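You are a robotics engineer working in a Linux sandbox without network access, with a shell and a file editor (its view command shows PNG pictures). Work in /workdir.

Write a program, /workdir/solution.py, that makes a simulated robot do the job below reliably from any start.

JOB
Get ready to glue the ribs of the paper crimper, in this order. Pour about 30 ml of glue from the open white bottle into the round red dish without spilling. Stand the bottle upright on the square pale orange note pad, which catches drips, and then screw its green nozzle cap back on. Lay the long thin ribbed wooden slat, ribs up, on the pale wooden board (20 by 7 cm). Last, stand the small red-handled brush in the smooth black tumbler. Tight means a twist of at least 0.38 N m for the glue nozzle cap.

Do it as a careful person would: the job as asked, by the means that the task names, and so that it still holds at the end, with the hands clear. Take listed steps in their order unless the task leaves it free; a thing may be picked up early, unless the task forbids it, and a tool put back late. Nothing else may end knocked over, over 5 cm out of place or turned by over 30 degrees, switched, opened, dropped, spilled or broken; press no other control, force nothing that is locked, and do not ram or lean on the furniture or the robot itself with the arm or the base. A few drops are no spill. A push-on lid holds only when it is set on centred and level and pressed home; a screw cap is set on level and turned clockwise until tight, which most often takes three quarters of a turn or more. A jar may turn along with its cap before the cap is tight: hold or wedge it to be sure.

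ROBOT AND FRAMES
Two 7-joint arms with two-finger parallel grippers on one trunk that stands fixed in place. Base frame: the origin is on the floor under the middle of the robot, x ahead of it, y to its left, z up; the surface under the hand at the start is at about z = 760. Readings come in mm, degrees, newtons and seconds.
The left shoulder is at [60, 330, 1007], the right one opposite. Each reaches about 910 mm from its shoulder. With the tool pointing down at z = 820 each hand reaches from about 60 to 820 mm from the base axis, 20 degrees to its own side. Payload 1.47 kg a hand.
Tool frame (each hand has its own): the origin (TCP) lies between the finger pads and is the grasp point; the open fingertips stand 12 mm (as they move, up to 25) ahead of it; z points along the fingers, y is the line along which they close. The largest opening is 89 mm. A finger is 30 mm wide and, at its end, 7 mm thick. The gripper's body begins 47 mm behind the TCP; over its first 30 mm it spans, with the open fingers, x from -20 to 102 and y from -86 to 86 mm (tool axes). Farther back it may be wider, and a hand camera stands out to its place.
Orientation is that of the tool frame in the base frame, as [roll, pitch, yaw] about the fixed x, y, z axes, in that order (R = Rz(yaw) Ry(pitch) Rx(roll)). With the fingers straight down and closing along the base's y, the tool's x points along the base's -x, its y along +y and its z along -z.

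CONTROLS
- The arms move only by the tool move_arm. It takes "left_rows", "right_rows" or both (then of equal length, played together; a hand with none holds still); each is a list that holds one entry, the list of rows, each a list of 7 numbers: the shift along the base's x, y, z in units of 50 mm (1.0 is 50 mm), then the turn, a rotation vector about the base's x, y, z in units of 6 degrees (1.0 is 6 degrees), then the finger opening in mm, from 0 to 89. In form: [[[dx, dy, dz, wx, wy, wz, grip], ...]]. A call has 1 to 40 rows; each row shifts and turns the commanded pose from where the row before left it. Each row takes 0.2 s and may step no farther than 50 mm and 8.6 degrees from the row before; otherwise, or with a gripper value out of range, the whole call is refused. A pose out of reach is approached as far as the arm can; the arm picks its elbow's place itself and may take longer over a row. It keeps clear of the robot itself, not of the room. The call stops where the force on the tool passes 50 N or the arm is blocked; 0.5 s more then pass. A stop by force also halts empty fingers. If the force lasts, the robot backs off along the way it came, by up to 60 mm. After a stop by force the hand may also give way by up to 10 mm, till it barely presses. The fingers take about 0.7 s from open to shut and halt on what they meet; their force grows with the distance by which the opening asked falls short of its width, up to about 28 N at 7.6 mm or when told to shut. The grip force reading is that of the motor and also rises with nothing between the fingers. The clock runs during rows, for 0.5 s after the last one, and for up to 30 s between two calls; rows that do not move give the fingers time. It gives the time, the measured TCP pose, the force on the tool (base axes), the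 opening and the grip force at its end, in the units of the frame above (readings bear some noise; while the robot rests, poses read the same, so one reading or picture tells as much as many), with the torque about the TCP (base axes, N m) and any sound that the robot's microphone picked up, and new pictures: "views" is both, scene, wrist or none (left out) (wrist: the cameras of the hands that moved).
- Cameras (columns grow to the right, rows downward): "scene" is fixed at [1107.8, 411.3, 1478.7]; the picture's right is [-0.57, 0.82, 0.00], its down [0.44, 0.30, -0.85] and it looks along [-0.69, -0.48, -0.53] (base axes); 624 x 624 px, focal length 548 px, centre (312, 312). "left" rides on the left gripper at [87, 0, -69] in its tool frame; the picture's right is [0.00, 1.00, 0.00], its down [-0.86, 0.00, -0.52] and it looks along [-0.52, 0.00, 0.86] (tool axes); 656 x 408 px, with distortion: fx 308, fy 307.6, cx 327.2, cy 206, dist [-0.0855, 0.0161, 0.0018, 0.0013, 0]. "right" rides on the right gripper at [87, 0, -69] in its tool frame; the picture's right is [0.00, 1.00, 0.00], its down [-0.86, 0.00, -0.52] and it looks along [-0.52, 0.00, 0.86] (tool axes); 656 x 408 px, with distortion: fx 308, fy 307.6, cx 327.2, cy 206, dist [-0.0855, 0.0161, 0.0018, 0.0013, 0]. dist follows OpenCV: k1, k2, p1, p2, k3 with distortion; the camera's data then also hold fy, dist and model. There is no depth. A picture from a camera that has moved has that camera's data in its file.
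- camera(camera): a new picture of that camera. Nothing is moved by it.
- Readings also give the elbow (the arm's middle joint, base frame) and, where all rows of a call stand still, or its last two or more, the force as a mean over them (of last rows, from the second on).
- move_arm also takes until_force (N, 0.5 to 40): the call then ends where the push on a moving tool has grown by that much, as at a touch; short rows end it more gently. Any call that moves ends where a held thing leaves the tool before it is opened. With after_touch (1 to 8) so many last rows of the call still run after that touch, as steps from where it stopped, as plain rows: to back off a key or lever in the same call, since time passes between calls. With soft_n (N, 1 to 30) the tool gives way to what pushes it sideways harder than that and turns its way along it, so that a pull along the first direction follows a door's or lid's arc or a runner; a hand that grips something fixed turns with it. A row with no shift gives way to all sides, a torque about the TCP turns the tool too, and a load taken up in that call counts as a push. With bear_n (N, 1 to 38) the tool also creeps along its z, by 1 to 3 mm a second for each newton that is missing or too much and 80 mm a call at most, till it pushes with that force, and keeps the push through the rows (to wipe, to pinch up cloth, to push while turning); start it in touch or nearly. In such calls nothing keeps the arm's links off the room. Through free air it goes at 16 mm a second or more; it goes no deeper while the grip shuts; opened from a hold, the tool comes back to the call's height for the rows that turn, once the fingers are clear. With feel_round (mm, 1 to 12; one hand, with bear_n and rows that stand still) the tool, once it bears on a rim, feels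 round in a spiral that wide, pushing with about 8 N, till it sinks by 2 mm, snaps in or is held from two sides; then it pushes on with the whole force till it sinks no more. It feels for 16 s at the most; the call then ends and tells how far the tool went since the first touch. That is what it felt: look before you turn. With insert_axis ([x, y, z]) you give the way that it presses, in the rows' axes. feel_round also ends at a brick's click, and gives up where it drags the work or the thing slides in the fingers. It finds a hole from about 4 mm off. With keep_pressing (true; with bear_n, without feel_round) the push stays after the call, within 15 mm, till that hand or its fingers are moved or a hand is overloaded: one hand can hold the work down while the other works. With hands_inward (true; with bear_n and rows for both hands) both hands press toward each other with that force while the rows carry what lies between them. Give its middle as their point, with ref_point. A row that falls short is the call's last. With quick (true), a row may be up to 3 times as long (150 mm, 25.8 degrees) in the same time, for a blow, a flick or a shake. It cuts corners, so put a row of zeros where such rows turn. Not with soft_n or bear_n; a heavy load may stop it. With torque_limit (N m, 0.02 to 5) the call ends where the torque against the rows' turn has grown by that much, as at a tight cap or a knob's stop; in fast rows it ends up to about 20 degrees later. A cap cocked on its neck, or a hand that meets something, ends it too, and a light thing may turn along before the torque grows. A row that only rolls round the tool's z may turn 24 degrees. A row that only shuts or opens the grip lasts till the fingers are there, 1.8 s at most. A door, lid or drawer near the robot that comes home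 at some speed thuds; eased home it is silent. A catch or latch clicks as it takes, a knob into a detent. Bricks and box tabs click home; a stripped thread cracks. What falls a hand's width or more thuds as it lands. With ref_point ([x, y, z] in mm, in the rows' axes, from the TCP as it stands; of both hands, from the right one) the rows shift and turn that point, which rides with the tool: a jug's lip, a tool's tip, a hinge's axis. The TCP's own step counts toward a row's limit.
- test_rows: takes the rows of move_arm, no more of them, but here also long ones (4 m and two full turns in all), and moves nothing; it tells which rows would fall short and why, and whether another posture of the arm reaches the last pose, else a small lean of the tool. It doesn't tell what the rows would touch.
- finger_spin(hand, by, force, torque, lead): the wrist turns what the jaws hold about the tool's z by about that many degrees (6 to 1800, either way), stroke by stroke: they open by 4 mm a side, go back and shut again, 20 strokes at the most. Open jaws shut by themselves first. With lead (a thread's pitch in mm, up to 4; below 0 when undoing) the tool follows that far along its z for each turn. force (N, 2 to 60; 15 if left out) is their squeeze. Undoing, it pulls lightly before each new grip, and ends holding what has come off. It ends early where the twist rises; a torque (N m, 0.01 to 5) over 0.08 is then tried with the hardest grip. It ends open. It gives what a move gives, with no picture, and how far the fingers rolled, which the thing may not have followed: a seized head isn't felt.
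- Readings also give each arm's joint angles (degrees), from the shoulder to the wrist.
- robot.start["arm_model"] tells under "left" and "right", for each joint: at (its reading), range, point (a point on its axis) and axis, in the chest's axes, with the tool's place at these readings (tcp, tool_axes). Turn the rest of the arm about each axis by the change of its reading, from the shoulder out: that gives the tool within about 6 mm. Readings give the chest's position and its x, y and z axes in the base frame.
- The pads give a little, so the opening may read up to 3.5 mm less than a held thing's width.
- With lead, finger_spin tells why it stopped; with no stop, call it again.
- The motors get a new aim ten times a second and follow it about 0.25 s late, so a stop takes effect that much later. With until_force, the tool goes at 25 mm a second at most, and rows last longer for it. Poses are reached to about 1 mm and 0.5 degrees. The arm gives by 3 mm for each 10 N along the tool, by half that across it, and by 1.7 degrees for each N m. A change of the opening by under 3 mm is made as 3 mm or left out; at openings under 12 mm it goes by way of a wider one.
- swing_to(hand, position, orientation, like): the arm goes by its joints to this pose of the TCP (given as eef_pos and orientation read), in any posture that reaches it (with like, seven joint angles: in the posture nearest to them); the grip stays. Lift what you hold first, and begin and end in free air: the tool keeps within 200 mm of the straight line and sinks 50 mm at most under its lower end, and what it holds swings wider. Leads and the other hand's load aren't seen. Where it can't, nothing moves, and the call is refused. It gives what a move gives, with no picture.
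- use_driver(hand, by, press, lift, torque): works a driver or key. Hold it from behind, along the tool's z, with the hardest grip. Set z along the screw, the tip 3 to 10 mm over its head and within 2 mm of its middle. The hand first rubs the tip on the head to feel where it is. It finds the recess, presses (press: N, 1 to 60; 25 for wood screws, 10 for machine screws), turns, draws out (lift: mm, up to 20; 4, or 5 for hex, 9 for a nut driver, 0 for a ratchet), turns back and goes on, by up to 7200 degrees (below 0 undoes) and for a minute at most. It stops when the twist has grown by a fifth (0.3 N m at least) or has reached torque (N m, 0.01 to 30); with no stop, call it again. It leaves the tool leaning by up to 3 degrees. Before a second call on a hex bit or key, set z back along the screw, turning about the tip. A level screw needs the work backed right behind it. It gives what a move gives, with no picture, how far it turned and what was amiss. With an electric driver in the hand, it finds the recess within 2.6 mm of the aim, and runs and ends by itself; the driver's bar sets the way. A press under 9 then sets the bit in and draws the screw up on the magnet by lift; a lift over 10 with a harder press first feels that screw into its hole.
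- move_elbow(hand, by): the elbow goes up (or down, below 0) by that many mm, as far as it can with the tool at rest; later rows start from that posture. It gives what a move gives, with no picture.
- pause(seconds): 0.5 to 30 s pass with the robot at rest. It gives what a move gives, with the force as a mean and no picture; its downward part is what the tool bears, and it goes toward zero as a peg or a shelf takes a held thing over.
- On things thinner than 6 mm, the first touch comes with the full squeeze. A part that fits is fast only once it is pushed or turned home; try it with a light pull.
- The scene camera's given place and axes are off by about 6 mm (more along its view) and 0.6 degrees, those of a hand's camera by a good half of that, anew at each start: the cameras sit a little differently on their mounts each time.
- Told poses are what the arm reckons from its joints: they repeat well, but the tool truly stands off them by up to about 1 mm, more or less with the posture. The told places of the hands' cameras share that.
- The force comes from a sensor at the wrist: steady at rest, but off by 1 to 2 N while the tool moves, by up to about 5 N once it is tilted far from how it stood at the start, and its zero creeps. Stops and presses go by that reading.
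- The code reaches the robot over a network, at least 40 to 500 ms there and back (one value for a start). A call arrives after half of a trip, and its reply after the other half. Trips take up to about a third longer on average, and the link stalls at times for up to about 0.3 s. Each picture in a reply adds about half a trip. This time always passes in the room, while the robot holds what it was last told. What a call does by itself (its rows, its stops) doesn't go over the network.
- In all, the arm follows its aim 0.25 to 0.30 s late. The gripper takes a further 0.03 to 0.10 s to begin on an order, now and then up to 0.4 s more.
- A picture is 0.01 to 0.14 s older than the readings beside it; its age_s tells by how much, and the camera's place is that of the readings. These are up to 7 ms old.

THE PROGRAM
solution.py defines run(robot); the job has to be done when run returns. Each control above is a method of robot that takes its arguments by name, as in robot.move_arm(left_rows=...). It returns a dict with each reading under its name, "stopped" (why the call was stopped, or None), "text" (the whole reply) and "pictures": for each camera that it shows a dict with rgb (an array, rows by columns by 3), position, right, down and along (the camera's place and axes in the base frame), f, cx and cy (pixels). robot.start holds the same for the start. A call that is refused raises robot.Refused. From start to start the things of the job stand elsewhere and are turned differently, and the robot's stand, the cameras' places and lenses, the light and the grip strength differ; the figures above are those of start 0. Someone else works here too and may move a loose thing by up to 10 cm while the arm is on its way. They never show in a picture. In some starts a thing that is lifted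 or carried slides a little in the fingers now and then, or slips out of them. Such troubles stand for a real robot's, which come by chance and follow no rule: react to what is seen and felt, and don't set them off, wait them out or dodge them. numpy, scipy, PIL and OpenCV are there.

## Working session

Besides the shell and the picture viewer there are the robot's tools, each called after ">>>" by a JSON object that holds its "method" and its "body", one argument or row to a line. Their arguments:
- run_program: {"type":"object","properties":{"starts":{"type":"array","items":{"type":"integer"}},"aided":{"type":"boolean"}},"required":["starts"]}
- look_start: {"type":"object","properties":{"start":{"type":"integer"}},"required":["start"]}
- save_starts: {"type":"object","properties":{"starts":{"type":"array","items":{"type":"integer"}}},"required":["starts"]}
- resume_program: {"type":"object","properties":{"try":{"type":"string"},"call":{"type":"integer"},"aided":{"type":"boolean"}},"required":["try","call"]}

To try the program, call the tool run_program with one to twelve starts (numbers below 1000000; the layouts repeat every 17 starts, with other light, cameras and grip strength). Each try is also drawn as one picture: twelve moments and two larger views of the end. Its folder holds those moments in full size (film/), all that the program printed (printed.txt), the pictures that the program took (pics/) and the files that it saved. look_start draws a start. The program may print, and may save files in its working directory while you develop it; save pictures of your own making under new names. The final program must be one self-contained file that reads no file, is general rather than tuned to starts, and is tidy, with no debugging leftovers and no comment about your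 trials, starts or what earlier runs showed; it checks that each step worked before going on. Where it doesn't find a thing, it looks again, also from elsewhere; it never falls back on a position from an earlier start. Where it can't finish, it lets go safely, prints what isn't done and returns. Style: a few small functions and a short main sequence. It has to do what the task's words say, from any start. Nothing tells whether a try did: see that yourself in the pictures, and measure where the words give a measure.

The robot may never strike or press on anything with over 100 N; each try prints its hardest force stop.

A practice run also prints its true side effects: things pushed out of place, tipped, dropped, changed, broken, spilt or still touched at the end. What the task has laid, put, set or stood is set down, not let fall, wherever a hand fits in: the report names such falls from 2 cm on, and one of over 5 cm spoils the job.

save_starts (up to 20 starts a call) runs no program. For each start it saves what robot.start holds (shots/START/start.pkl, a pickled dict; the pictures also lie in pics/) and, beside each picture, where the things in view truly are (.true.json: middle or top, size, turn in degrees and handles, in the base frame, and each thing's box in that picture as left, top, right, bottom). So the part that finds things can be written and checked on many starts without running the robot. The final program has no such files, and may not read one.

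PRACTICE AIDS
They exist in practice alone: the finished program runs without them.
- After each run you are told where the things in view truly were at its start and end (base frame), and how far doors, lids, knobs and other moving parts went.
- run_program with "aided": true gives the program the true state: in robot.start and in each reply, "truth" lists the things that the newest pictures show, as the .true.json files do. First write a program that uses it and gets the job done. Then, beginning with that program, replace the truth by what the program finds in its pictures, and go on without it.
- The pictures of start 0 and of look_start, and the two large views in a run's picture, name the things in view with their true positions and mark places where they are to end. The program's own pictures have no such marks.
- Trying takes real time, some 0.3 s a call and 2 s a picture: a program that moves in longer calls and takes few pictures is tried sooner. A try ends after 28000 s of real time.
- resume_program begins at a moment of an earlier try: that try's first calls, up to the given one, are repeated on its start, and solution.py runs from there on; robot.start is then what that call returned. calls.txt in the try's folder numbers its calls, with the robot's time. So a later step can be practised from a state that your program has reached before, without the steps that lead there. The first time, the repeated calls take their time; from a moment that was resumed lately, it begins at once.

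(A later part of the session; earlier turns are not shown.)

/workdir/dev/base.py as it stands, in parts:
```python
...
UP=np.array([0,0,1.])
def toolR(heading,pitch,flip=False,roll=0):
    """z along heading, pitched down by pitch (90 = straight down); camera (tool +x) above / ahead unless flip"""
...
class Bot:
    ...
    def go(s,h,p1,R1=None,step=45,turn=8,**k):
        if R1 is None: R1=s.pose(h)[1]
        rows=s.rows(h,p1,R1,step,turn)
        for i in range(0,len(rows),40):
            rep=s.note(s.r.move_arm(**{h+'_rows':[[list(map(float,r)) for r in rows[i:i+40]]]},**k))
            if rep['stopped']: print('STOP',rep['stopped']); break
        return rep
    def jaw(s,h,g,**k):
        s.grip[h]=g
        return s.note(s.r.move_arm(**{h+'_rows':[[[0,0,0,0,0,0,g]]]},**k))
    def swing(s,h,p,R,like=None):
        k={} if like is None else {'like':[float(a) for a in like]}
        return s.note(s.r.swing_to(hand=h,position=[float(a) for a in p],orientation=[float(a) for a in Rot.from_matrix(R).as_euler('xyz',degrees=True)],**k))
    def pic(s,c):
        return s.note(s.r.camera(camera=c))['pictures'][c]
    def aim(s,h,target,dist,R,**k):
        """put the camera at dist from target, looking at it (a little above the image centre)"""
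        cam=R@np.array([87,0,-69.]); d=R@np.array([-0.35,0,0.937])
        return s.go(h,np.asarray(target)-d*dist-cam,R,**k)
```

```bash
cd /workdir; ls -R runs/002_start0 | head -60; cut -c1-900 runs/002_start0/printed.txt | head -90; cat runs/002_start0/calls.txt | cut -c1-200
```

```text
runs/002_start0:
calls.txt
film
film.png
pics
printed.txt
solution.py

runs/002_start0/film:
00_0s.png
01_5s.png
02_5s.png
03_13s.png
04_18s.png
05_24s.png
06_24s.png
07_32s.png
08_37s.png
09_38s.png
10_38s.png
11_38s.png

runs/002_start0/pics:
000_left.json
000_left.png
000_right.json
000_right.png
000_scene.json
000_scene.png
006_right.json
006_right.png
010_right.json
010_right.png
013_right.json
013_right.png
017_right.json
017_right.png
021_right.json
021_right.png
024_right.json
024_right.png
030_right.json
030_right.png
030_scene.json
030_scene.png
031_right.json
031_right.png
031_scene.json
031_scene.png
dict_keys(['stopped', 'text', 'time', 'left_eef_pos', 'left_orientation', 'left_contact_force', 'left_torque', 'left_width', 'left_grip_force', 'left_joint angles', 'left_elbow', 'right_eef_pos', 'right_orientation', 'right_contact_force', 'right_torque', 'right_width', 'right_grip_force', 'right_joint angles', 'right_elbow', 'chest position', 'chest axes', 'truth', 'pictures', 'arm_model'])
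[{'name': 'white glue bottle', 'centre': [504.0, 28.0, 823.0], 'size': [58.0, 40.0, 126.0], 'yaw': -41.0, 'tilt': 0, 'foot_top_z': [760.0, 886.0]}, {'name': 'glue dish', 'centre': [281.0, 25.0, 783.0], 'size': [90.0, 88.0, 46.0], 'yaw': 44.0, 'tilt': 0, 'foot_top_z': [760.0, 806.0]}, {'name': 'sticky notes', 'centre': [420.0, 133.0, 765.0], 'size': [76.0, 76.0, 10.0], 'yaw': 2.0, 'tilt': 0, 'foot_top_z': [760.0, 770.0]}, {'name': 'three-rib crimper slat', 'centre': [708.0, -301.0, 762.0], 'size': [292.0, 20.0, 5.0], 'yaw': 87.0, 'tilt': 0, 'foot_top_z': [760.0, 765.0]}, {'name': 'scrap board', 'centre': [561.0, -150.0, 766.0], 'size': [200.0, 60.0, 12.0], 'yaw': 101.0, 'tilt': 0, 'foot_top_z': [760.0, 772.0]}, {'name': 'glue brush', 'centre': [276.0, -163.0, 765.0], 'size': [165.0, 16.0, 10.0], 'yaw': -72.0, 'tilt': 0, 'foot_top_z': [760.0, 770.0]}, {'name': 'black tumbler', 'centre': [4
time: 2.9
left_eef_pos: [350.1, 398.9, 1150.4]
left_orientation: [-180.0, 0.0, -179.9]
left_contact_force: [0.3, 0.7, 0.0]
left_torque: [-0.1, 0.04, 0.0]
left_width: 88.7
left_grip_force: 0.1
left_joint angles: [45.9, -43.5, -33.2, 114.3, -22.8, 103.1, -164.9]
left_elbow: [-37.0, 472.0, 1250.1]
right_eef_pos: [362.8, -147.4, 1185.9]
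right_orientation: [-180.0, 0.0, -179.9]
right_contact_force: [0.2, 0.0, -0.1]
right_torque: [0.01, 0.02, 0.0]
right_width: 88.7
right_grip_force: 0.1
right_joint angles: [57.4, -21.0, -19.0, 100.0, -6.8, 99.8, -141.7]
right_elbow: [43.0, -388.9, 1298.1]
left joints allow a turn about the tool's z of: [70.0, -360.0]
chest position: [0.0, -0.0, 1007.2]
chest axes: [[1.0, 0.0, 0.0], [0.0, 1.0, 0.0], [0.0, 0.0, 1.0]]
dict_keys(['stopped', 'text', 'time', 'left_eef_pos', 'left_orientation', 'left_contact_force', 'left_torque', 'left_width', 'left_grip_force', 'left_joint angles', 'left_elbow', 'right_eef_pos', 'right_orientation', 'right_contact_force', 'right_torque', 'right_width', 'right_grip_force', 'right_joint angles', 'right_elbow', "left joints allow a turn about the tool's z of", 'chest position', 'chest axes', 'truth', 'pictures']) 1.8434710502624512
time: 5.4
left_eef_pos: [350.1, 398.9, 1150.3]
left_orientation: [-180.0, 0.0, -179.9]
left_contact_force: [0.2, 0.5, 0.0]
left_mean force: [0.24, 0.64, 0.06]
left_torque: [-0.07, 0.02, 0.0]
left_width: 88.7
left_grip_force: 0.1
left_joint angles: [45.9, -43.5, -33.2, 114.3, -22.8, 103.1, -164.9]
left_elbow: [-37.0, 472.0, 1250.1]
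right_eef_pos: [362.8, -147.5, 1185.9]
right_orientation: [-180.0, 0.0, -179.9]
right_contact_force: [0.1, -0.1, -0.1]
right_mean force: [0.19, -0.07, -0.09]
right_torque: [0.01, 0.01, 0.01]
right_width: 88.7
right_grip_force: 0.0
right_joint angles: [57.4, -21.0, -19.0, 100.0, -6.8, 99.8, -141.7]
right_elbow: [43.0, -388.9, 1298.1]
chest position: [0.0, -0.0, 1007.2]
chest axes: [[1.0, 0.0, 0.0], [0.0, 1.0, 0.0], [0.0, 0.0, 1.0]]
{'stopped': None, 'time': 5.4, 'left_eef_pos': [350.1, 398.9, 1150.3], 'left_orientation': [-180.0, 0.0, -179.9], 'left_contact_force': [0.2, 0.5, 0.0], 'left_mean force': [0.24, 0.64, 0.06], 'left_torque': [-0.07, 0.02, 0.0], 'left_width': 88.7, 'left_grip_force': 0.1, 'left_joint angles': [45.9, -43.5, -33.2, 114.3, -22.8, 103.1, -164.9], 'left_elbow': [-37.0, 472.0, 1250.1], 'right_eef_pos': [362.8, -147.5, 1185.9], 'right_orientation': [-180.0, 0.0, -179.9], 'right_contact_force': [0.1, -0.1, -0.1], 'right_mean force': [0.19, -0.07, -0.09], 'right_torque': [0.01, 0.01, 0.01], 'right_width': 88.7, 'right_grip_force': 0.0, 'right_joint angles': [57.4, -21.0, -19.0, 100.0, -6.8, 99.8, -141.7], 'right_elbow': [43.0, -388.9, 1298.1], 'chest position': [0.0, -0.0, 1007.2], 'chest axes': [[1.0, 0.0, 0.0], [0.0, 1.0, 0.0], [0.0, 0.0, 1.0]], 'truth': [{'name': 'white glue bottle', 'centre': [
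white glue bottle [538.5, 27.8, 958.6] [51.8, 26.6, -19.4, 84.3, 9.0, 70.6, -148.8] None
0.7836661338806152 taken dict_keys(['stopped', 'text', 'taken', 'truth', 'pictures'])
glue dish [277.8, 25.1, 956.8] [68.1, -9.6, -9.2, 129.0, -1.7, 60.4, -120.1] None
0.9403774738311768 taken dict_keys(['stopped', 'text', 'taken', 'truth', 'pictures'])
glue nozzle cap [415.2, -49.7, 929.2] [57.9, -0.8, -19.6, 124.2, -0.2, 56.7, -141.9] None
0.7503020763397217 taken dict_keys(['stopped', 'text', 'taken', 'truth', 'pictures'])
glue brush [292.7, -162.4, 883.2] [56.4, -32.7, -21.1, 159.5, -14.3, 52.0, -132.6] None
0.7548651695251465 taken dict_keys(['stopped', 'text', 'taken', 'truth', 'pictures'])
scrap board [577.6, -150.1, 885.9] [49.9, 23.3, -34.9, 105.0, 15.7, 56.7, -171.4] None
0.88250732421875 taken dict_keys(['stopped', 'text', 'taken', 'truth', 'pictures'])
three-rib crimper slat [718.5, -299.4, 900.2] [-1.5, 42.0, 6.5, 68.0, -4.5, 70.2, -175.0] None
0.7132313251495361 taken dict_keys(['stopped', 'text', 'taken', 'truth', 'pictures'])
{'stopped': None, 'text': 'right hand would fall short: row 2 (row 2: the arm is stretched; short by 737.0 mm and 0.0 degrees; no clear posture reaches the last pose from here)', 'right hand would fall short': 'row 2 (row 2: the arm is stretched; short by 737.0 mm and 0.0 degrees; no clear posture reaches the last pose from here)', 'truth': [{'name': 'white glue bottle', 'centre': [504.0, 28.0, 823.0], 'size': [58.0, 40.0, 126.0], 'yaw': -41.0, 'tilt': 0, 'foot_top_z': [760.0, 886.0]}, {'name': 'glue dish', 'centre': [281.0, 25.0, 783.0], 'size': [90.0, 88.0, 46.0], 'yaw': 44.0, 'tilt': 0, 'foot_top_z': [760.0, 806.0]}, {'name': 'sticky notes', 'centre': [420.0, 133.0, 765.0], 'size': [76.0, 76.0, 10.0], 'yaw': 2.0, 'tilt': 0, 'foot_top_z': [760.0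, 770.0]}, {'name': 'three-rib crimper slat', 'centre': [708.0, -301.0, 762.0], 'size': [292.0, 20.0, 5.0], 'yaw': 87.0, 'tilt': 0, 'foot_top_z
every row is in reach
time: 35.8
left_eef_pos: [350.4, 399.0, 1150.2]
left_orientation: [-180.0, 0.0, -179.9]
left_contact_force: [0.2, 0.1, 0.2]
left_torque: [-0.02, 0.02, 0.0]
left_width: 88.7
left_grip_force: 0.1
left_joint angles: [45.9, -43.4, -33.3, 114.2, -22.8, 103.1, -164.9]
left_elbow: [-37.0, 472.0, 1250.1]
right_eef_pos: [414.7, -75.2, 985.8]
right_orientation: [179.6, -65.0, 49.6]
right_contact_force: [0.9, -0.2, -0.3]
right_torque: [0.05, 0.04, 0.11]
right_width: 88.7
right_grip_force: 0.0
right_joint angles: [1.0, -33.7, 33.3, 158.4, 125.8, 31.0, -121.3]
right_elbow: [-66.2, -303.0, 1275.0]
chest position: [0.0, -0.0, 1007.2]
chest axes: [[1.0, 0.0, 0.0], [0.0, 1.0, 0.0], [0.0, 0.0, 1.0]]
time: 37.0
left_eef_pos: [350.4, 399.0, 1150.2]
left_orientation: [-180.0, 0.0, -179.9]
left_contact_force: [0.4, 0.3, 0.2]
left_torque: [-0.04, 0.05, 0.01]
left_width: 88.7
left_grip_force: 0.2
left_joint angles: [45.9, -43.4, -33.2, 114.3, -22.8, 103.0, -164.9]
left_elbow: [-37.0, 472.0, 1250.1]
right_eef_pos: [414.7, -73.9, 887.4]
right_orientation: [179.5, -65.2, 49.2]
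right_contact_force: [0.7, 0.0, -0.3]
1 2.9 s move_arm
2 5.4 s pause
3 6.3 s move_arm
4 9.3 s move_arm
5 9.4 s camera
6 10.3 s move_arm
7 12.9 s move_arm
8 13.0 s camera
9 14.0 s move_arm
10 16.2 s move_arm
11 16.3 s camera
12 18.2 s move_arm
13 19.8 s move_arm
14 19.9 s camera
15 21.2 s move_arm
16 24.0 s move_arm
17 24.1 s camera
18 26.2 s move_arm
19 28.6 s move_arm
20 28.7 s camera
21 31.6 s move_arm
22 31.6 s test_rows
23 31.7 s test_rows
24 35.8 s swing_to
25 37.0 s move_arm
26 38.1 s move_arm
```

View /workdir/runs/002_start0/film.png

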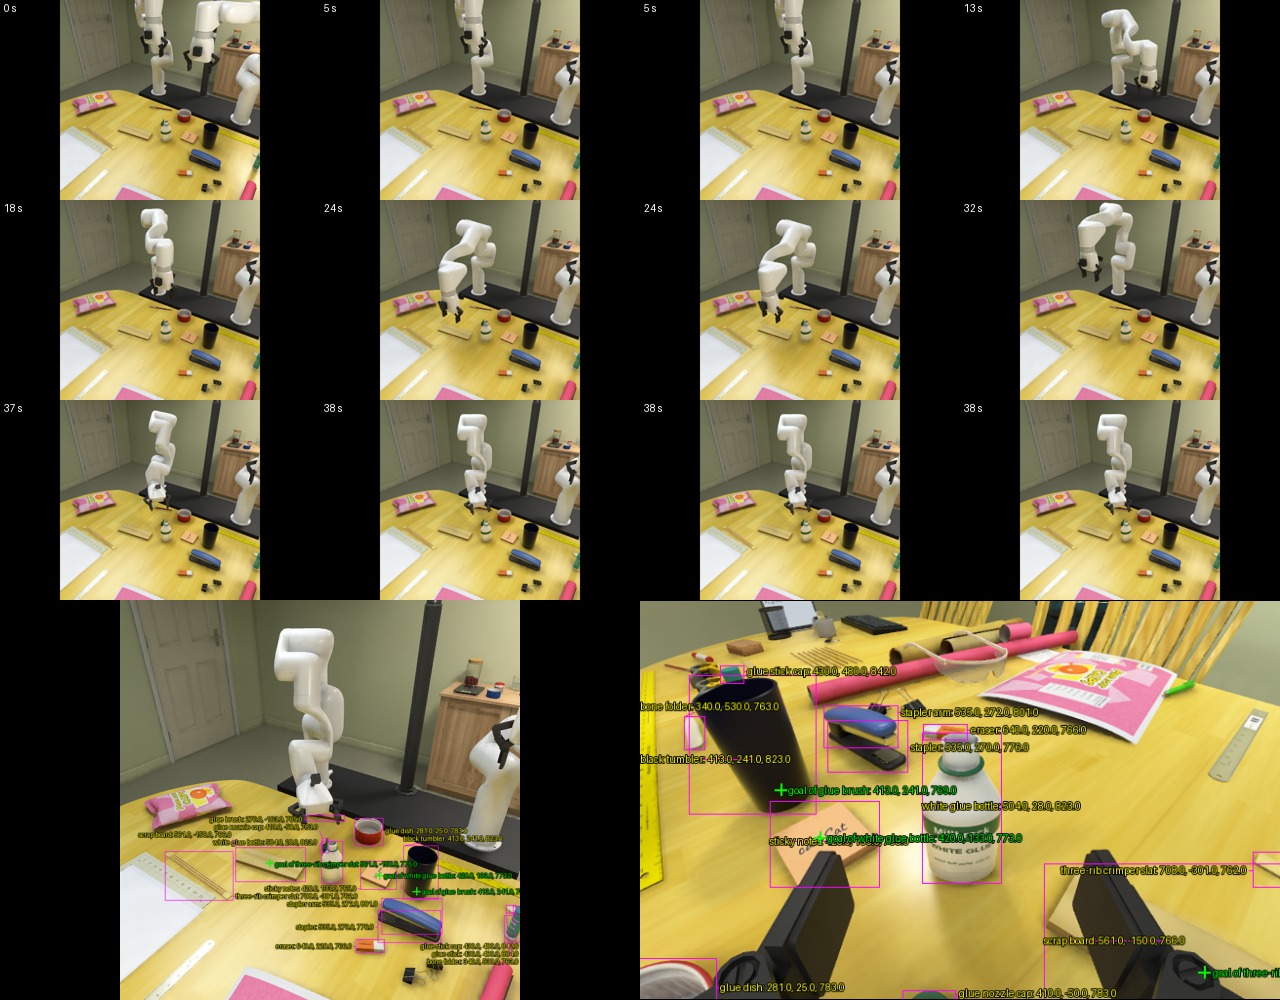

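```bash
cd /workdir; cat > dev/mont.py <<'EOF'
import sys,cv2,numpy as np
def mont(out,files,cols=3,scale=1.0):
    ims=[cv2.imread(f) if isinstance(f,str) else f for f in files]
    H=max(i.shape[0] for i in ims); W=max(i.shape[1] for i in ims)
    res=[]
    for f,i in zip(files,ims):
        c=np.zeros((H,W,3),np.uint8); c[:i.shape[0],:i.shape[1]]=i
        if scale!=1: c=cv2.resize(c,None,fx=scale,fy=scale,interpolation=cv2.INTER_AREA if scale<1 else cv2.INTER_CUBIC)
        if isinstance(f,str): cv2.putText(c,f.split('/')[-1][:-4],(4,14),0,0.5,(255,0,0),1)
        res.append(c)
    while len(res)%cols: res.append(res[0]*0)
    cv2.imwrite(out,np.vstack([np.hstack(res[i:i+cols]) for i in range(0,len(res),cols)]))
if __name__=='__main__':
    mont(sys.argv[1],sys.argv[4:],int(sys.argv[2]),float(sys.argv[3]))
EOF
python3 dev/mont.py my/m.png 3 1 runs/002_start0/pics/0{06,10,13,17,21,24,30,31}_right.png
```

```text
(no output)
```

View /workdir/my/m.png

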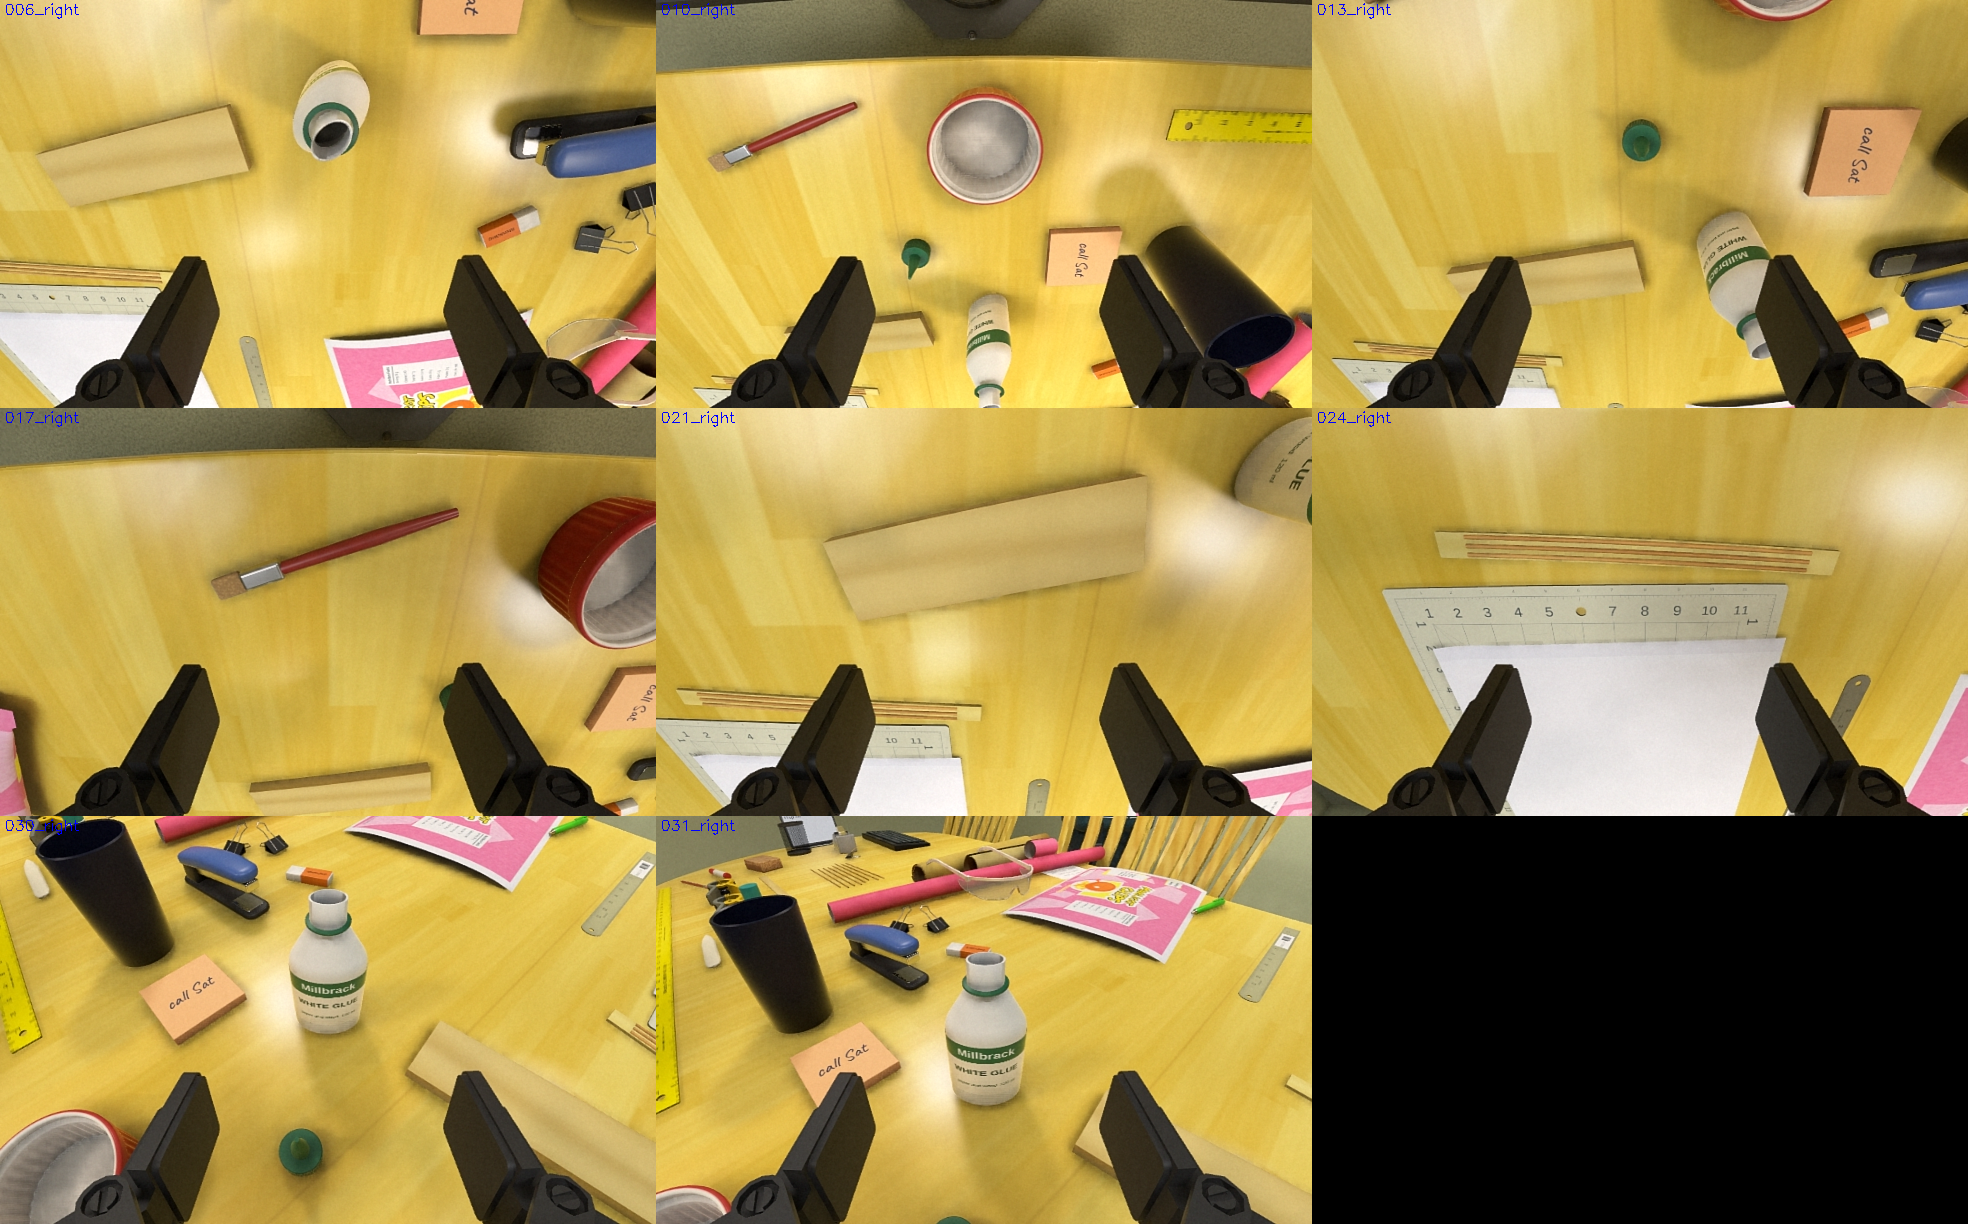

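```bash
cd /workdir; cat > dev/cam.py <<'EOF'
import json,cv2,numpy as np
def load(path):
    p=json.load(open(path+'.json'))
    for k in('position','right','down','along','dist'):
        if k in p: p[k]=np.array(p[k],float)
    p['rgb']=cv2.imread(path+'.png')[:,:,::-1].copy()
    return p
def project(p,X):
    d=np.asarray(X,float)-p['position']
    z=d@p['along']; x=d@p['right']/z; y=d@p['down']/z
    if 'dist' in p:
        k1,k2,p1,p2,_=p['dist']; r2=x*x+y*y; k=1+k1*r2+k2*r2*r2
        x,y=x*k+2*p1*x*y+p2*(r2+2*x*x), y*k+p1*(r2+2*y*y)+2*p2*x*y
    return np.stack([p['f']*x+p['cx'],p.get('fy',p['f'])*y+p['cy']],-1)
def plane(p,o,u,v,su,sv,res,grid=10):
    a=np.arange(su[0],su[1],res); b=np.arange(sv[0],sv[1],res)
    X=np.asarray(o,float)+a[None,:,None]*np.asarray(u,float)+b[:,None,None]*np.asarray(v,float)
    uv=project(p,X).astype(np.float32)
    im=cv2.remap(p['rgb'],uv[...,0],uv[...,1],cv2.INTER_CUBIC)[:,:,::-1].copy()
    if grid:
        ov=im.copy()
        for t in np.arange(np.ceil(su[0]/grid)*grid,su[1],grid):
            i=int(round((t-su[0])/res)); cv2.line(ov,(i,0),(i,len(b)),(255,0,0),1); cv2.putText(im,str(int(t)),(i+1,10),0,0.35,(0,0,255),1)
        for t in np.arange(np.ceil(sv[0]/grid)*grid,sv[1],grid):
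            i=int(round((t-sv[0])/res)); cv2.line(ov,(0,i),(len(a),i),(255,0,0),1); cv2.putText(im,str(int(-t)),(0,i-1),0,0.35,(0,0,255),1)
        im=cv2.addWeighted(im,0.75,ov,0.25,0)
    return im
EOF
python3 -c "
import sys; sys.path.insert(0,'dev')
from cam import *; from mont import mont
d='runs/002_start0/pics/'
u=[np.cos(np.radians(-41)),np.sin(np.radians(-41)),0]
ims=[plane(load(d+n),[504,28,760],u,[0,0,-1],(-50,50),(-145,15),0.2) for n in ['031_right','030_right']]
ims.append(plane(load(d+'010_right'),[410,-50,760],[0,-1,0],[0,0,-1],(-50,50),(-100,60),0.2))
ims.append(plane(load(d+'006_right'),[504,28,886],[0,1,0],[1,0,0],(-25,25),(-40,40),0.1,5))
mont('my/m.png',ims,4)
"
```

```text
(no output)
```

View /workdir/my/m.png

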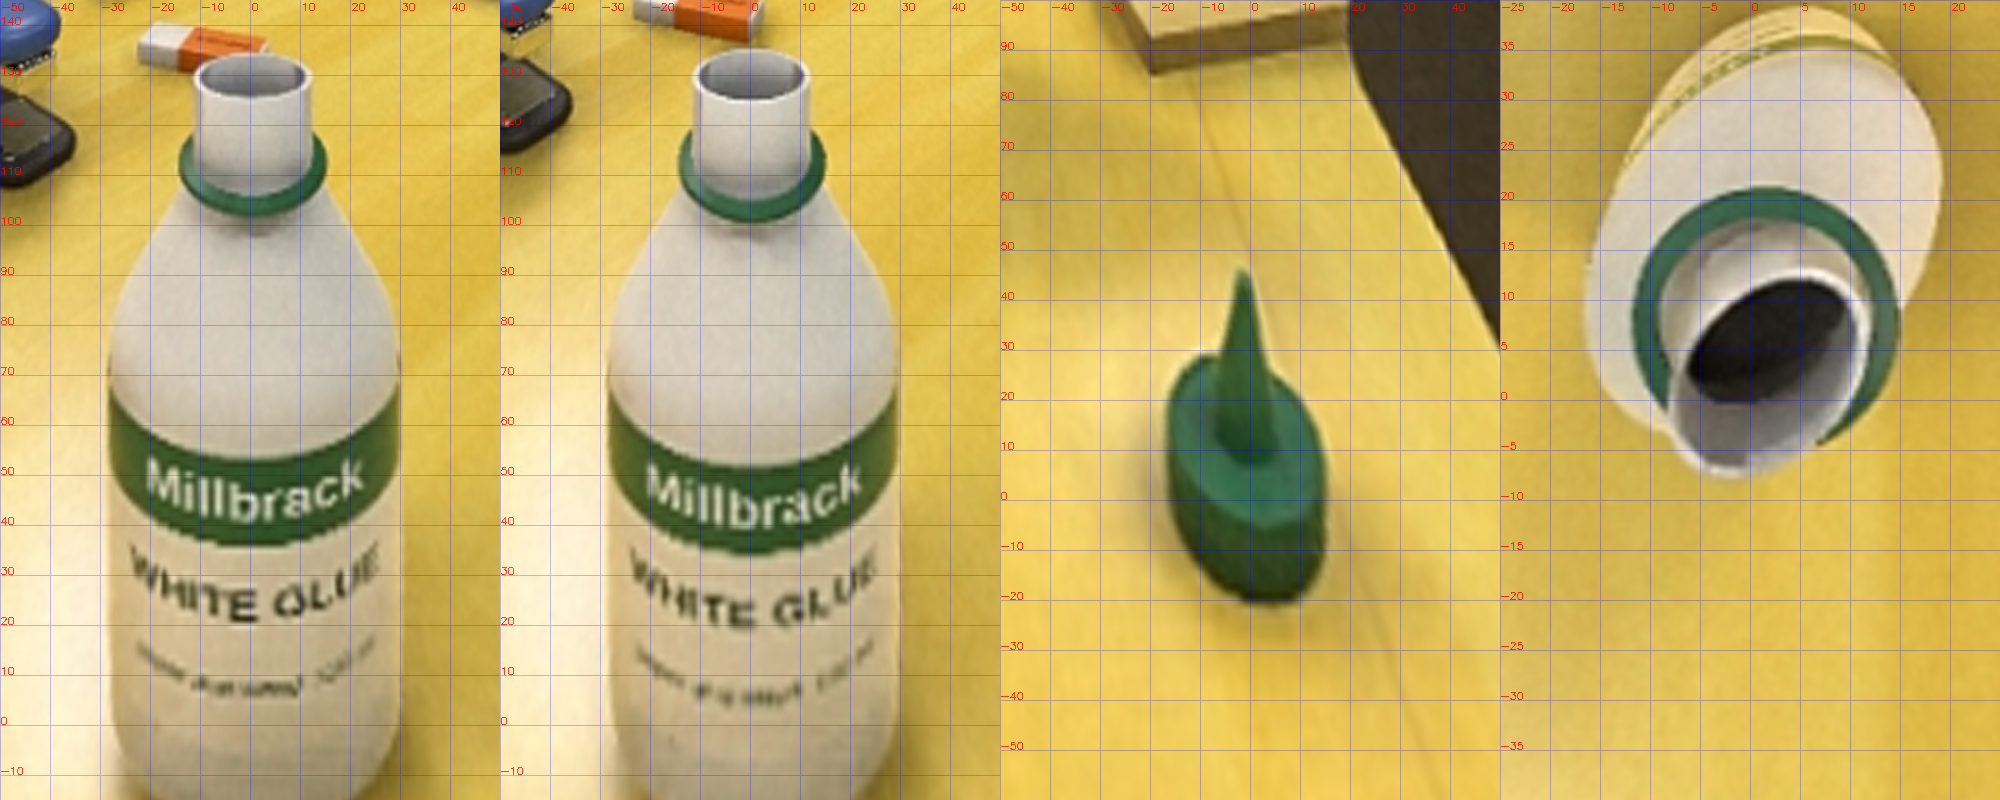

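```bash
cd /workdir; python3 -c "
import sys,pickle; sys.path.insert(0,'dev')
from cam import *; from mont import mont
ims=[]
for s,h,u in [(9,'left',[-1,0,0]),(16,'left',[-1,0,0]),(2,'right',[-1,0,0]),(3,'right',[0,1,0]),(1,'left',[0,1,0]),(6,'left',[0,1,0])]:
    st=pickle.load(open(f'shots/{s}/start.pkl','rb'))
    ims.append(plane(st['pictures']['scene'],st[h+'_eef_pos'],u,[0,0,-1],(-140,160),(-330,40),0.5,20))
mont('my/m.png',ims,3)
"
```

```text
(no output)
```

View /workdir/my/m.png

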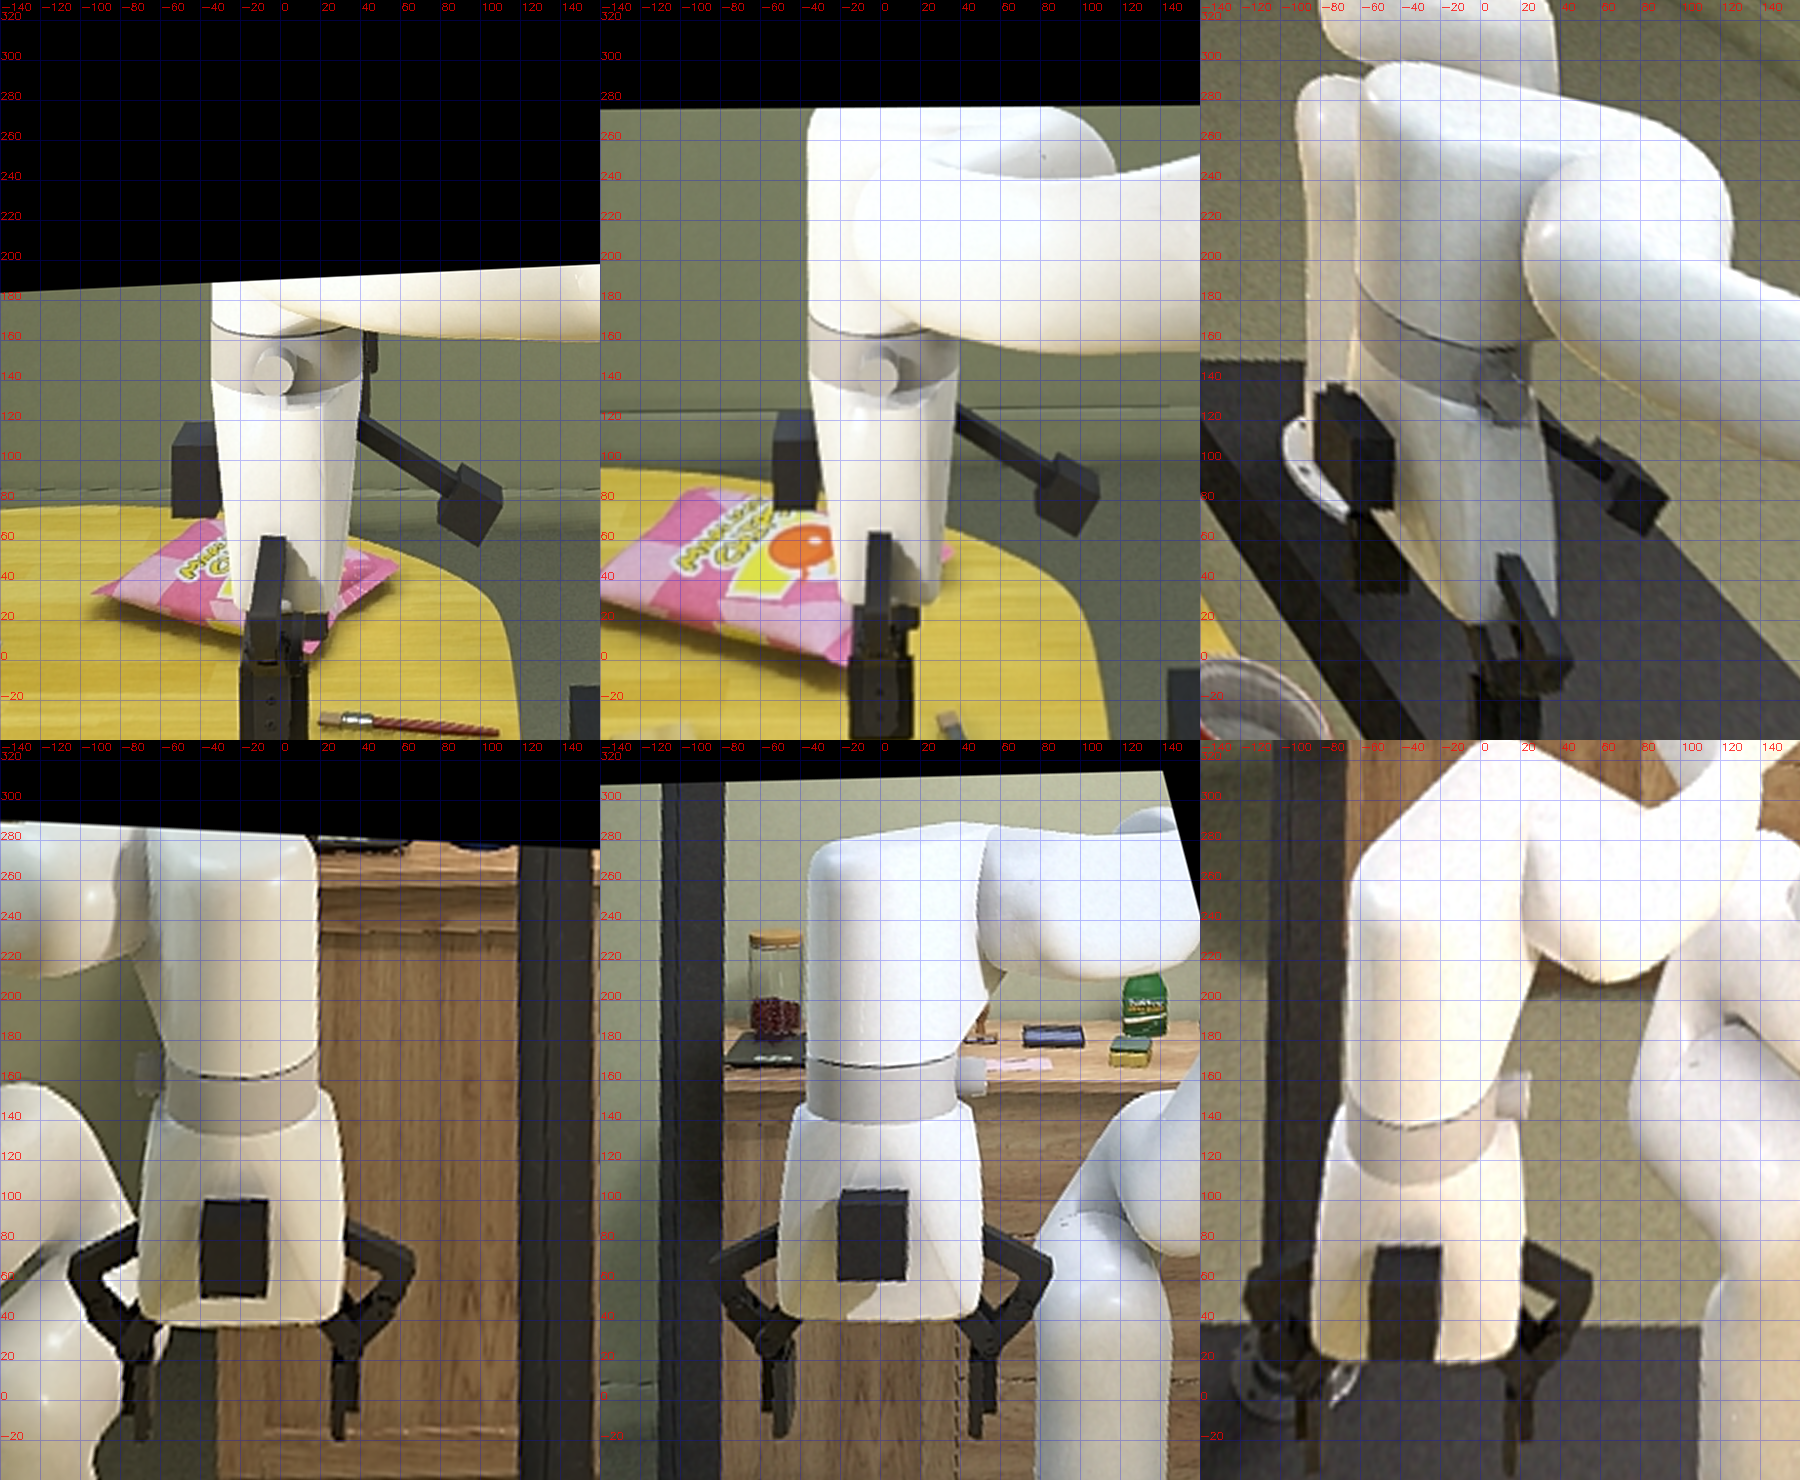

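```bash
cd /workdir; cat > dev/e2.py <<'EOF'
def show(tag,r,h='right'):
    print(tag,'t',r['time'],r[h+'_eef_pos'],r[h+'_orientation'],'F',r[h+'_contact_force'],r.get(h+'_mean force'),'T',r[h+'_torque'],'w',r[h+'_width'],r[h+'_grip_force'],'q',r[h+'_joint angles'],r['stopped'], [l for l in r['text'].split('\n') if not l.startswith(('left','right','time','chest'))])
def run(robot):
    b=Bot(robot); T=b.truth
    c=np.array(T['white glue bottle']['centre']); c[2]=760
    dish=np.array(T['glue dish']['centre']); dish[2]=760
    hd=27; P=25
    RL=toolR(-100,70)
    b.go('left',[380,330,1100]); 
    r=b.swing('left',[480,330,1000],toolR(-100,90,flip=True)); show('left',r,'left')
    r=b.aim('left',dish+UP*15,230,toolR(-100,70,flip=True)); show('left',r,'left')
    R=toolR(hd,P); g=c+UP*58
    r=b.swing('right',g-R[:,2]*70+UP*100,R); show('swing',r)
    r=b.go('right',g-R[:,2]*70,R,views='both'); show('pre',r)
    r=b.go('right',g,R,step=20); show('at',r)
    show('rest',robot.pause(seconds=2))
    r=b.jaw('right',0,views='both'); show('grip',r); print(b.truth['white glue bottle'])
    r=b.go('right',g+UP*80,R,step=20,views='both'); show('lift',r); print(b.truth['white glue bottle'])
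    for i in range(3): show('rest',robot.pause(seconds=2))
    hd=50; h=np.array([np.cos(np.radians(hd)),np.sin(np.radians(hd)),0])
    def pose(t,lift=0):
        R=toolR(hd,P+t); a=np.radians(t)
        ax=np.cos(a)*UP+np.sin(a)*h; fw=np.cos(a)*h-np.sin(a)*UP
        lip=dish-h*10+UP*(70+lift)
        return lip-ax*68-fw*11.5,R
    r=b.go('right',*pose(0,110),step=25,views='both'); show('over',r)
    for i in range(3): show('rest',robot.pause(seconds=2))
    for t in [10,20,30,40,50,55,60,65,70,75,80,85]:
        r=b.go('right',*pose(t,max(0,110*(1-t/80))),step=25,turn=3); show(f'tilt{t}',r)
        if t>=50:
            for i in range(2): show('rest',robot.pause(seconds=2))
            b.pic('left'); b.pic('right')
    print(b.truth['white glue bottle'],b.truth['glue dish'])
    for t in [70,50,30,0]:
        r=b.go('right',*pose(t,max(0,110*(1-t/80))),step=25,turn=5); show(f'tilt{t}',r)
    for i in range(3): show('rest',robot.pause(seconds=2))
    b.pic('left'); b.pic('right')
EOF
cat dev/base.py dev/e2.py > solution.py
```

```text
(no output)
```

>>> {"method": "run_program", "body": {
  "starts": [8],
  "aided": true
}}

```text
start 8: the program ran to its end; ended at 122 s after 69 calls; force stops 0; side effects: glue bottle is still touched; picture: runs/003_start8/film.png
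truly, at the start (base frame, mm): white glue bottle middle [603.0, -241.0, 823.0], turned -153.0 degrees; glue dish middle [463.0, 152.0, 783.0], turned -92.0 degrees; sticky notes middle [306.0, 88.0, 765.0], turned 94.0 degrees; three-rib crimper slat middle [678.0, -273.0, 762.0], turned -91.0 degrees; scrap board middle [559.0, -381.0, 766.0], turned 130.0 degrees; glue brush middle [332.0, -168.0, 765.0], turned 67.0 degrees; black tumbler middle [720.0, 56.0, 823.0], turned -123.0 degrees; glue nozzle cap middle [460.0, -100.0, 783.0], turned 90.0 degrees
truly, at the end (base frame, mm): white glue bottle middle [447.0, 132.0, 876.0], turned -130.0 degrees; glue dish middle [484.0, 176.0, 783.0], turned -92.0 degrees; sticky notes middle [306.0, 88.0, 765.0], turned 94.0 degrees; three-rib crimper slat middle [678.0, -273.0, 762.0], turned -91.0 degrees; scrap board middle [559.0, -381.0, 766.0], turned 130.0 degrees; glue brush middle [332.0, -168.0, 765.0], turned 67.0 degrees; black tumbler middle [720.0, 56.0, 823.0], turned -123.0 degrees; stapler arm middle [585.0, 222.0, 801.0], turned to -0.0 degrees (shut 0.0, open 9.0); stapler middle [585.0, 220.0, 776.0], turned 98.0 degrees; glue stick cap middle [480.0, 430.0, 842.0], turned 90.0 degrees; glue nozzle cap middle [460.0, -100.0, 783.0], turned 90.0 degrees; glue stick middle [480.0, 430.0, 804.0], turned 90.0 degrees; binder clip handle middle [662.0, 311.0, 779.0], turned to -0.0 degrees (shut 0.0, open 42.0); eraser middle [690.0, 170.0, 766.0], turned 120.0 degrees; binder clip middle [664.0, 312.0, 767.0], turned 110.0 degrees; binder clip handle middle [705.0, 282.0, 779.0], turned to -0.0 degrees (shut 0.0, open 42.0)
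truly, parts that move: stapler arm turns from 0 (shut) to 9 (open) degrees: -0 at the start, -0 to -0 on the way, -0 at the end; binder clip handle turns from 0 (shut) to 42 (open) degrees: -0 at the start, -0 to -0 on the way, -0 at the end; binder clip handle turns from 0 (shut) to 42 (open) degrees: -0 at the start, -0 to -0 on the way, -0 at the end; binder clip handle turns from 0 (shut) to 42 (open) degrees: -0 at the start, -0 to -0 on the way, -0 at the end
 28.2 q [76.8, 41.3, -35.6, 87.6, 22.3, 74.5, -13.8] None []
rest t 95.8 [412.0, 92.0, 829.3] [-179.9, 15.1, 49.9] F [-0.2, 0.2, -0.9] [-0.15, 0.14, -1.04] T [-0.01, -0.04, 0.02] w 39.7 28.2 q [76.9, 41.2, -35.6, 87.6, 22.3, 74.4, -13.8] None []
rest t 98.5 [412.0, 92.0, 829.3] [-179.9, 15.1, 49.9] F [0.0, 0.2, -1.1] [-0.15, 0.15, -1.04] T [-0.02, -0.01, 0.01] w 39.7 27.8 q [76.9, 41.2, -35.6, 87.6, 22.3, 74.4, -13.8] None []
tilt85 t 100.1 [412.3, 92.2, 830.9] [179.9, 16.2, 49.9] F [0.0, 0.2, -1.1] None T [-0.02, 0.0, 0.02] w 39.7 27.4 q [76.4, 42.0, -35.5, 85.8, 22.1, 76.3, -13.5] None []
rest t 102.8 [412.3, 92.2, 830.9] [179.9, 16.2, 49.9] F [-0.1, 0.2, -1.0] [-0.06, 0.2, -1.04] T [-0.02, -0.02, 0.02] w 39.7 27.9 q [76.4, 42.0, -35.5, 85.9, 22.1, 76.3, -13.5] None []
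rest t 105.5 [412.3, 92.2, 830.9] [179.9, 16.2, 49.9] F [0.0, 0.2, -1.0] [-0.07, 0.2, -1.04] T [-0.02, 0.0, 0.02] w 39.7 27.9 q [76.4, 42.0, -35.5, 85.9, 22.1, 76.3, -13.5] None []
{'name': 'white glue bottle', 'centre': [415.0, 95.0, 836.0], 'size': [58.0, 40.0, 126.0], 'yaw': -131.0, 'tilt': 66, 'foot_top_z': [784.0, 888.0]} {'name': 'glue dish', 'centre': [465.0, 153.0, 783.0], 'size': [90.0, 88.0, 46.0], 'yaw': -95.0, 'tilt': 0, 'foot_top_z': [760.0, 806.0]}
tilt70 t 107.3 [412.2, 92.8, 830.9] [179.7, 5.1, 50.4] F [-0.2, 0.1, -1.2] None T [0.0, -0.03, 0.01] w 39.7 28.1 q [83.1, 34.0, -38.8, 101.0, 23.6, 58.9, -15.6] None []
tilt50 t 109.0 [418.7, 98.4, 836.8] [-179.8, -15.0, 50.0] F [0.1, -0.2, -1.0] None T [0.02, -0.02, 0.0] w 39.7 27.8 q [87.4, 23.4, -37.9, 120.4, 29.0, 28.5, -20.5] None []
tilt30 t 111.0 [428.3, 110.1, 846.2] [-179.8, -35.1, 49.8] F [-0.4, -1.0, -1.0] None T [0.04, -0.01, 0.0] w 39.7 27.9 q [64.8, 19.4, -6.6, 127.8, 59.6, -3.5, -51.1] None []
tilt0 t 113.0 [449.0, 135.4, 872.4] [-179.5, -65.0, 49.4] F [0.0, -0.6, -1.4] None T [0.04, -0.02, 0.02] w 39.7 27.6 q [9.4, 45.5, 50.0, 133.7, 15.5, -56.2, -39.4] None []
rest t 115.7 [449.3, 135.9, 871.6] [-179.6, -64.9, 49.5] F [0.0, -0.7, -1.4] [-0.01, -0.66, -1.39] T [0.04, -0.01, 0.03] w 39.7 28.3 q [9.5, 45.6, 49.9, 133.6, 15.5, -56.1, -39.4] None []
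rest t 118.3 [449.3, 135.9, 871.6] [-179.6, -64.9, 49.5] F [-0.1, -0.7, -1.3] [-0.02, -0.66, -1.36] T [0.03, -0.01, 0.01] w 39.7 28.0 q [9.5, 45.6, 49.9, 133.6, 15.5, -56.1, -39.4] None []
rest t 121.0 [449.3, 135.9, 871.6] [-179.6, -64.9, 49.5] F [0.0, -0.7, -1.3] [-0.01, -0.63, -1.35] T [0.03, -0.01, 0.02] w 39.7 27.9 q [9.5, 45.6, 49.9, 133.6, 15.5, -56.0, -39.4] None []
```

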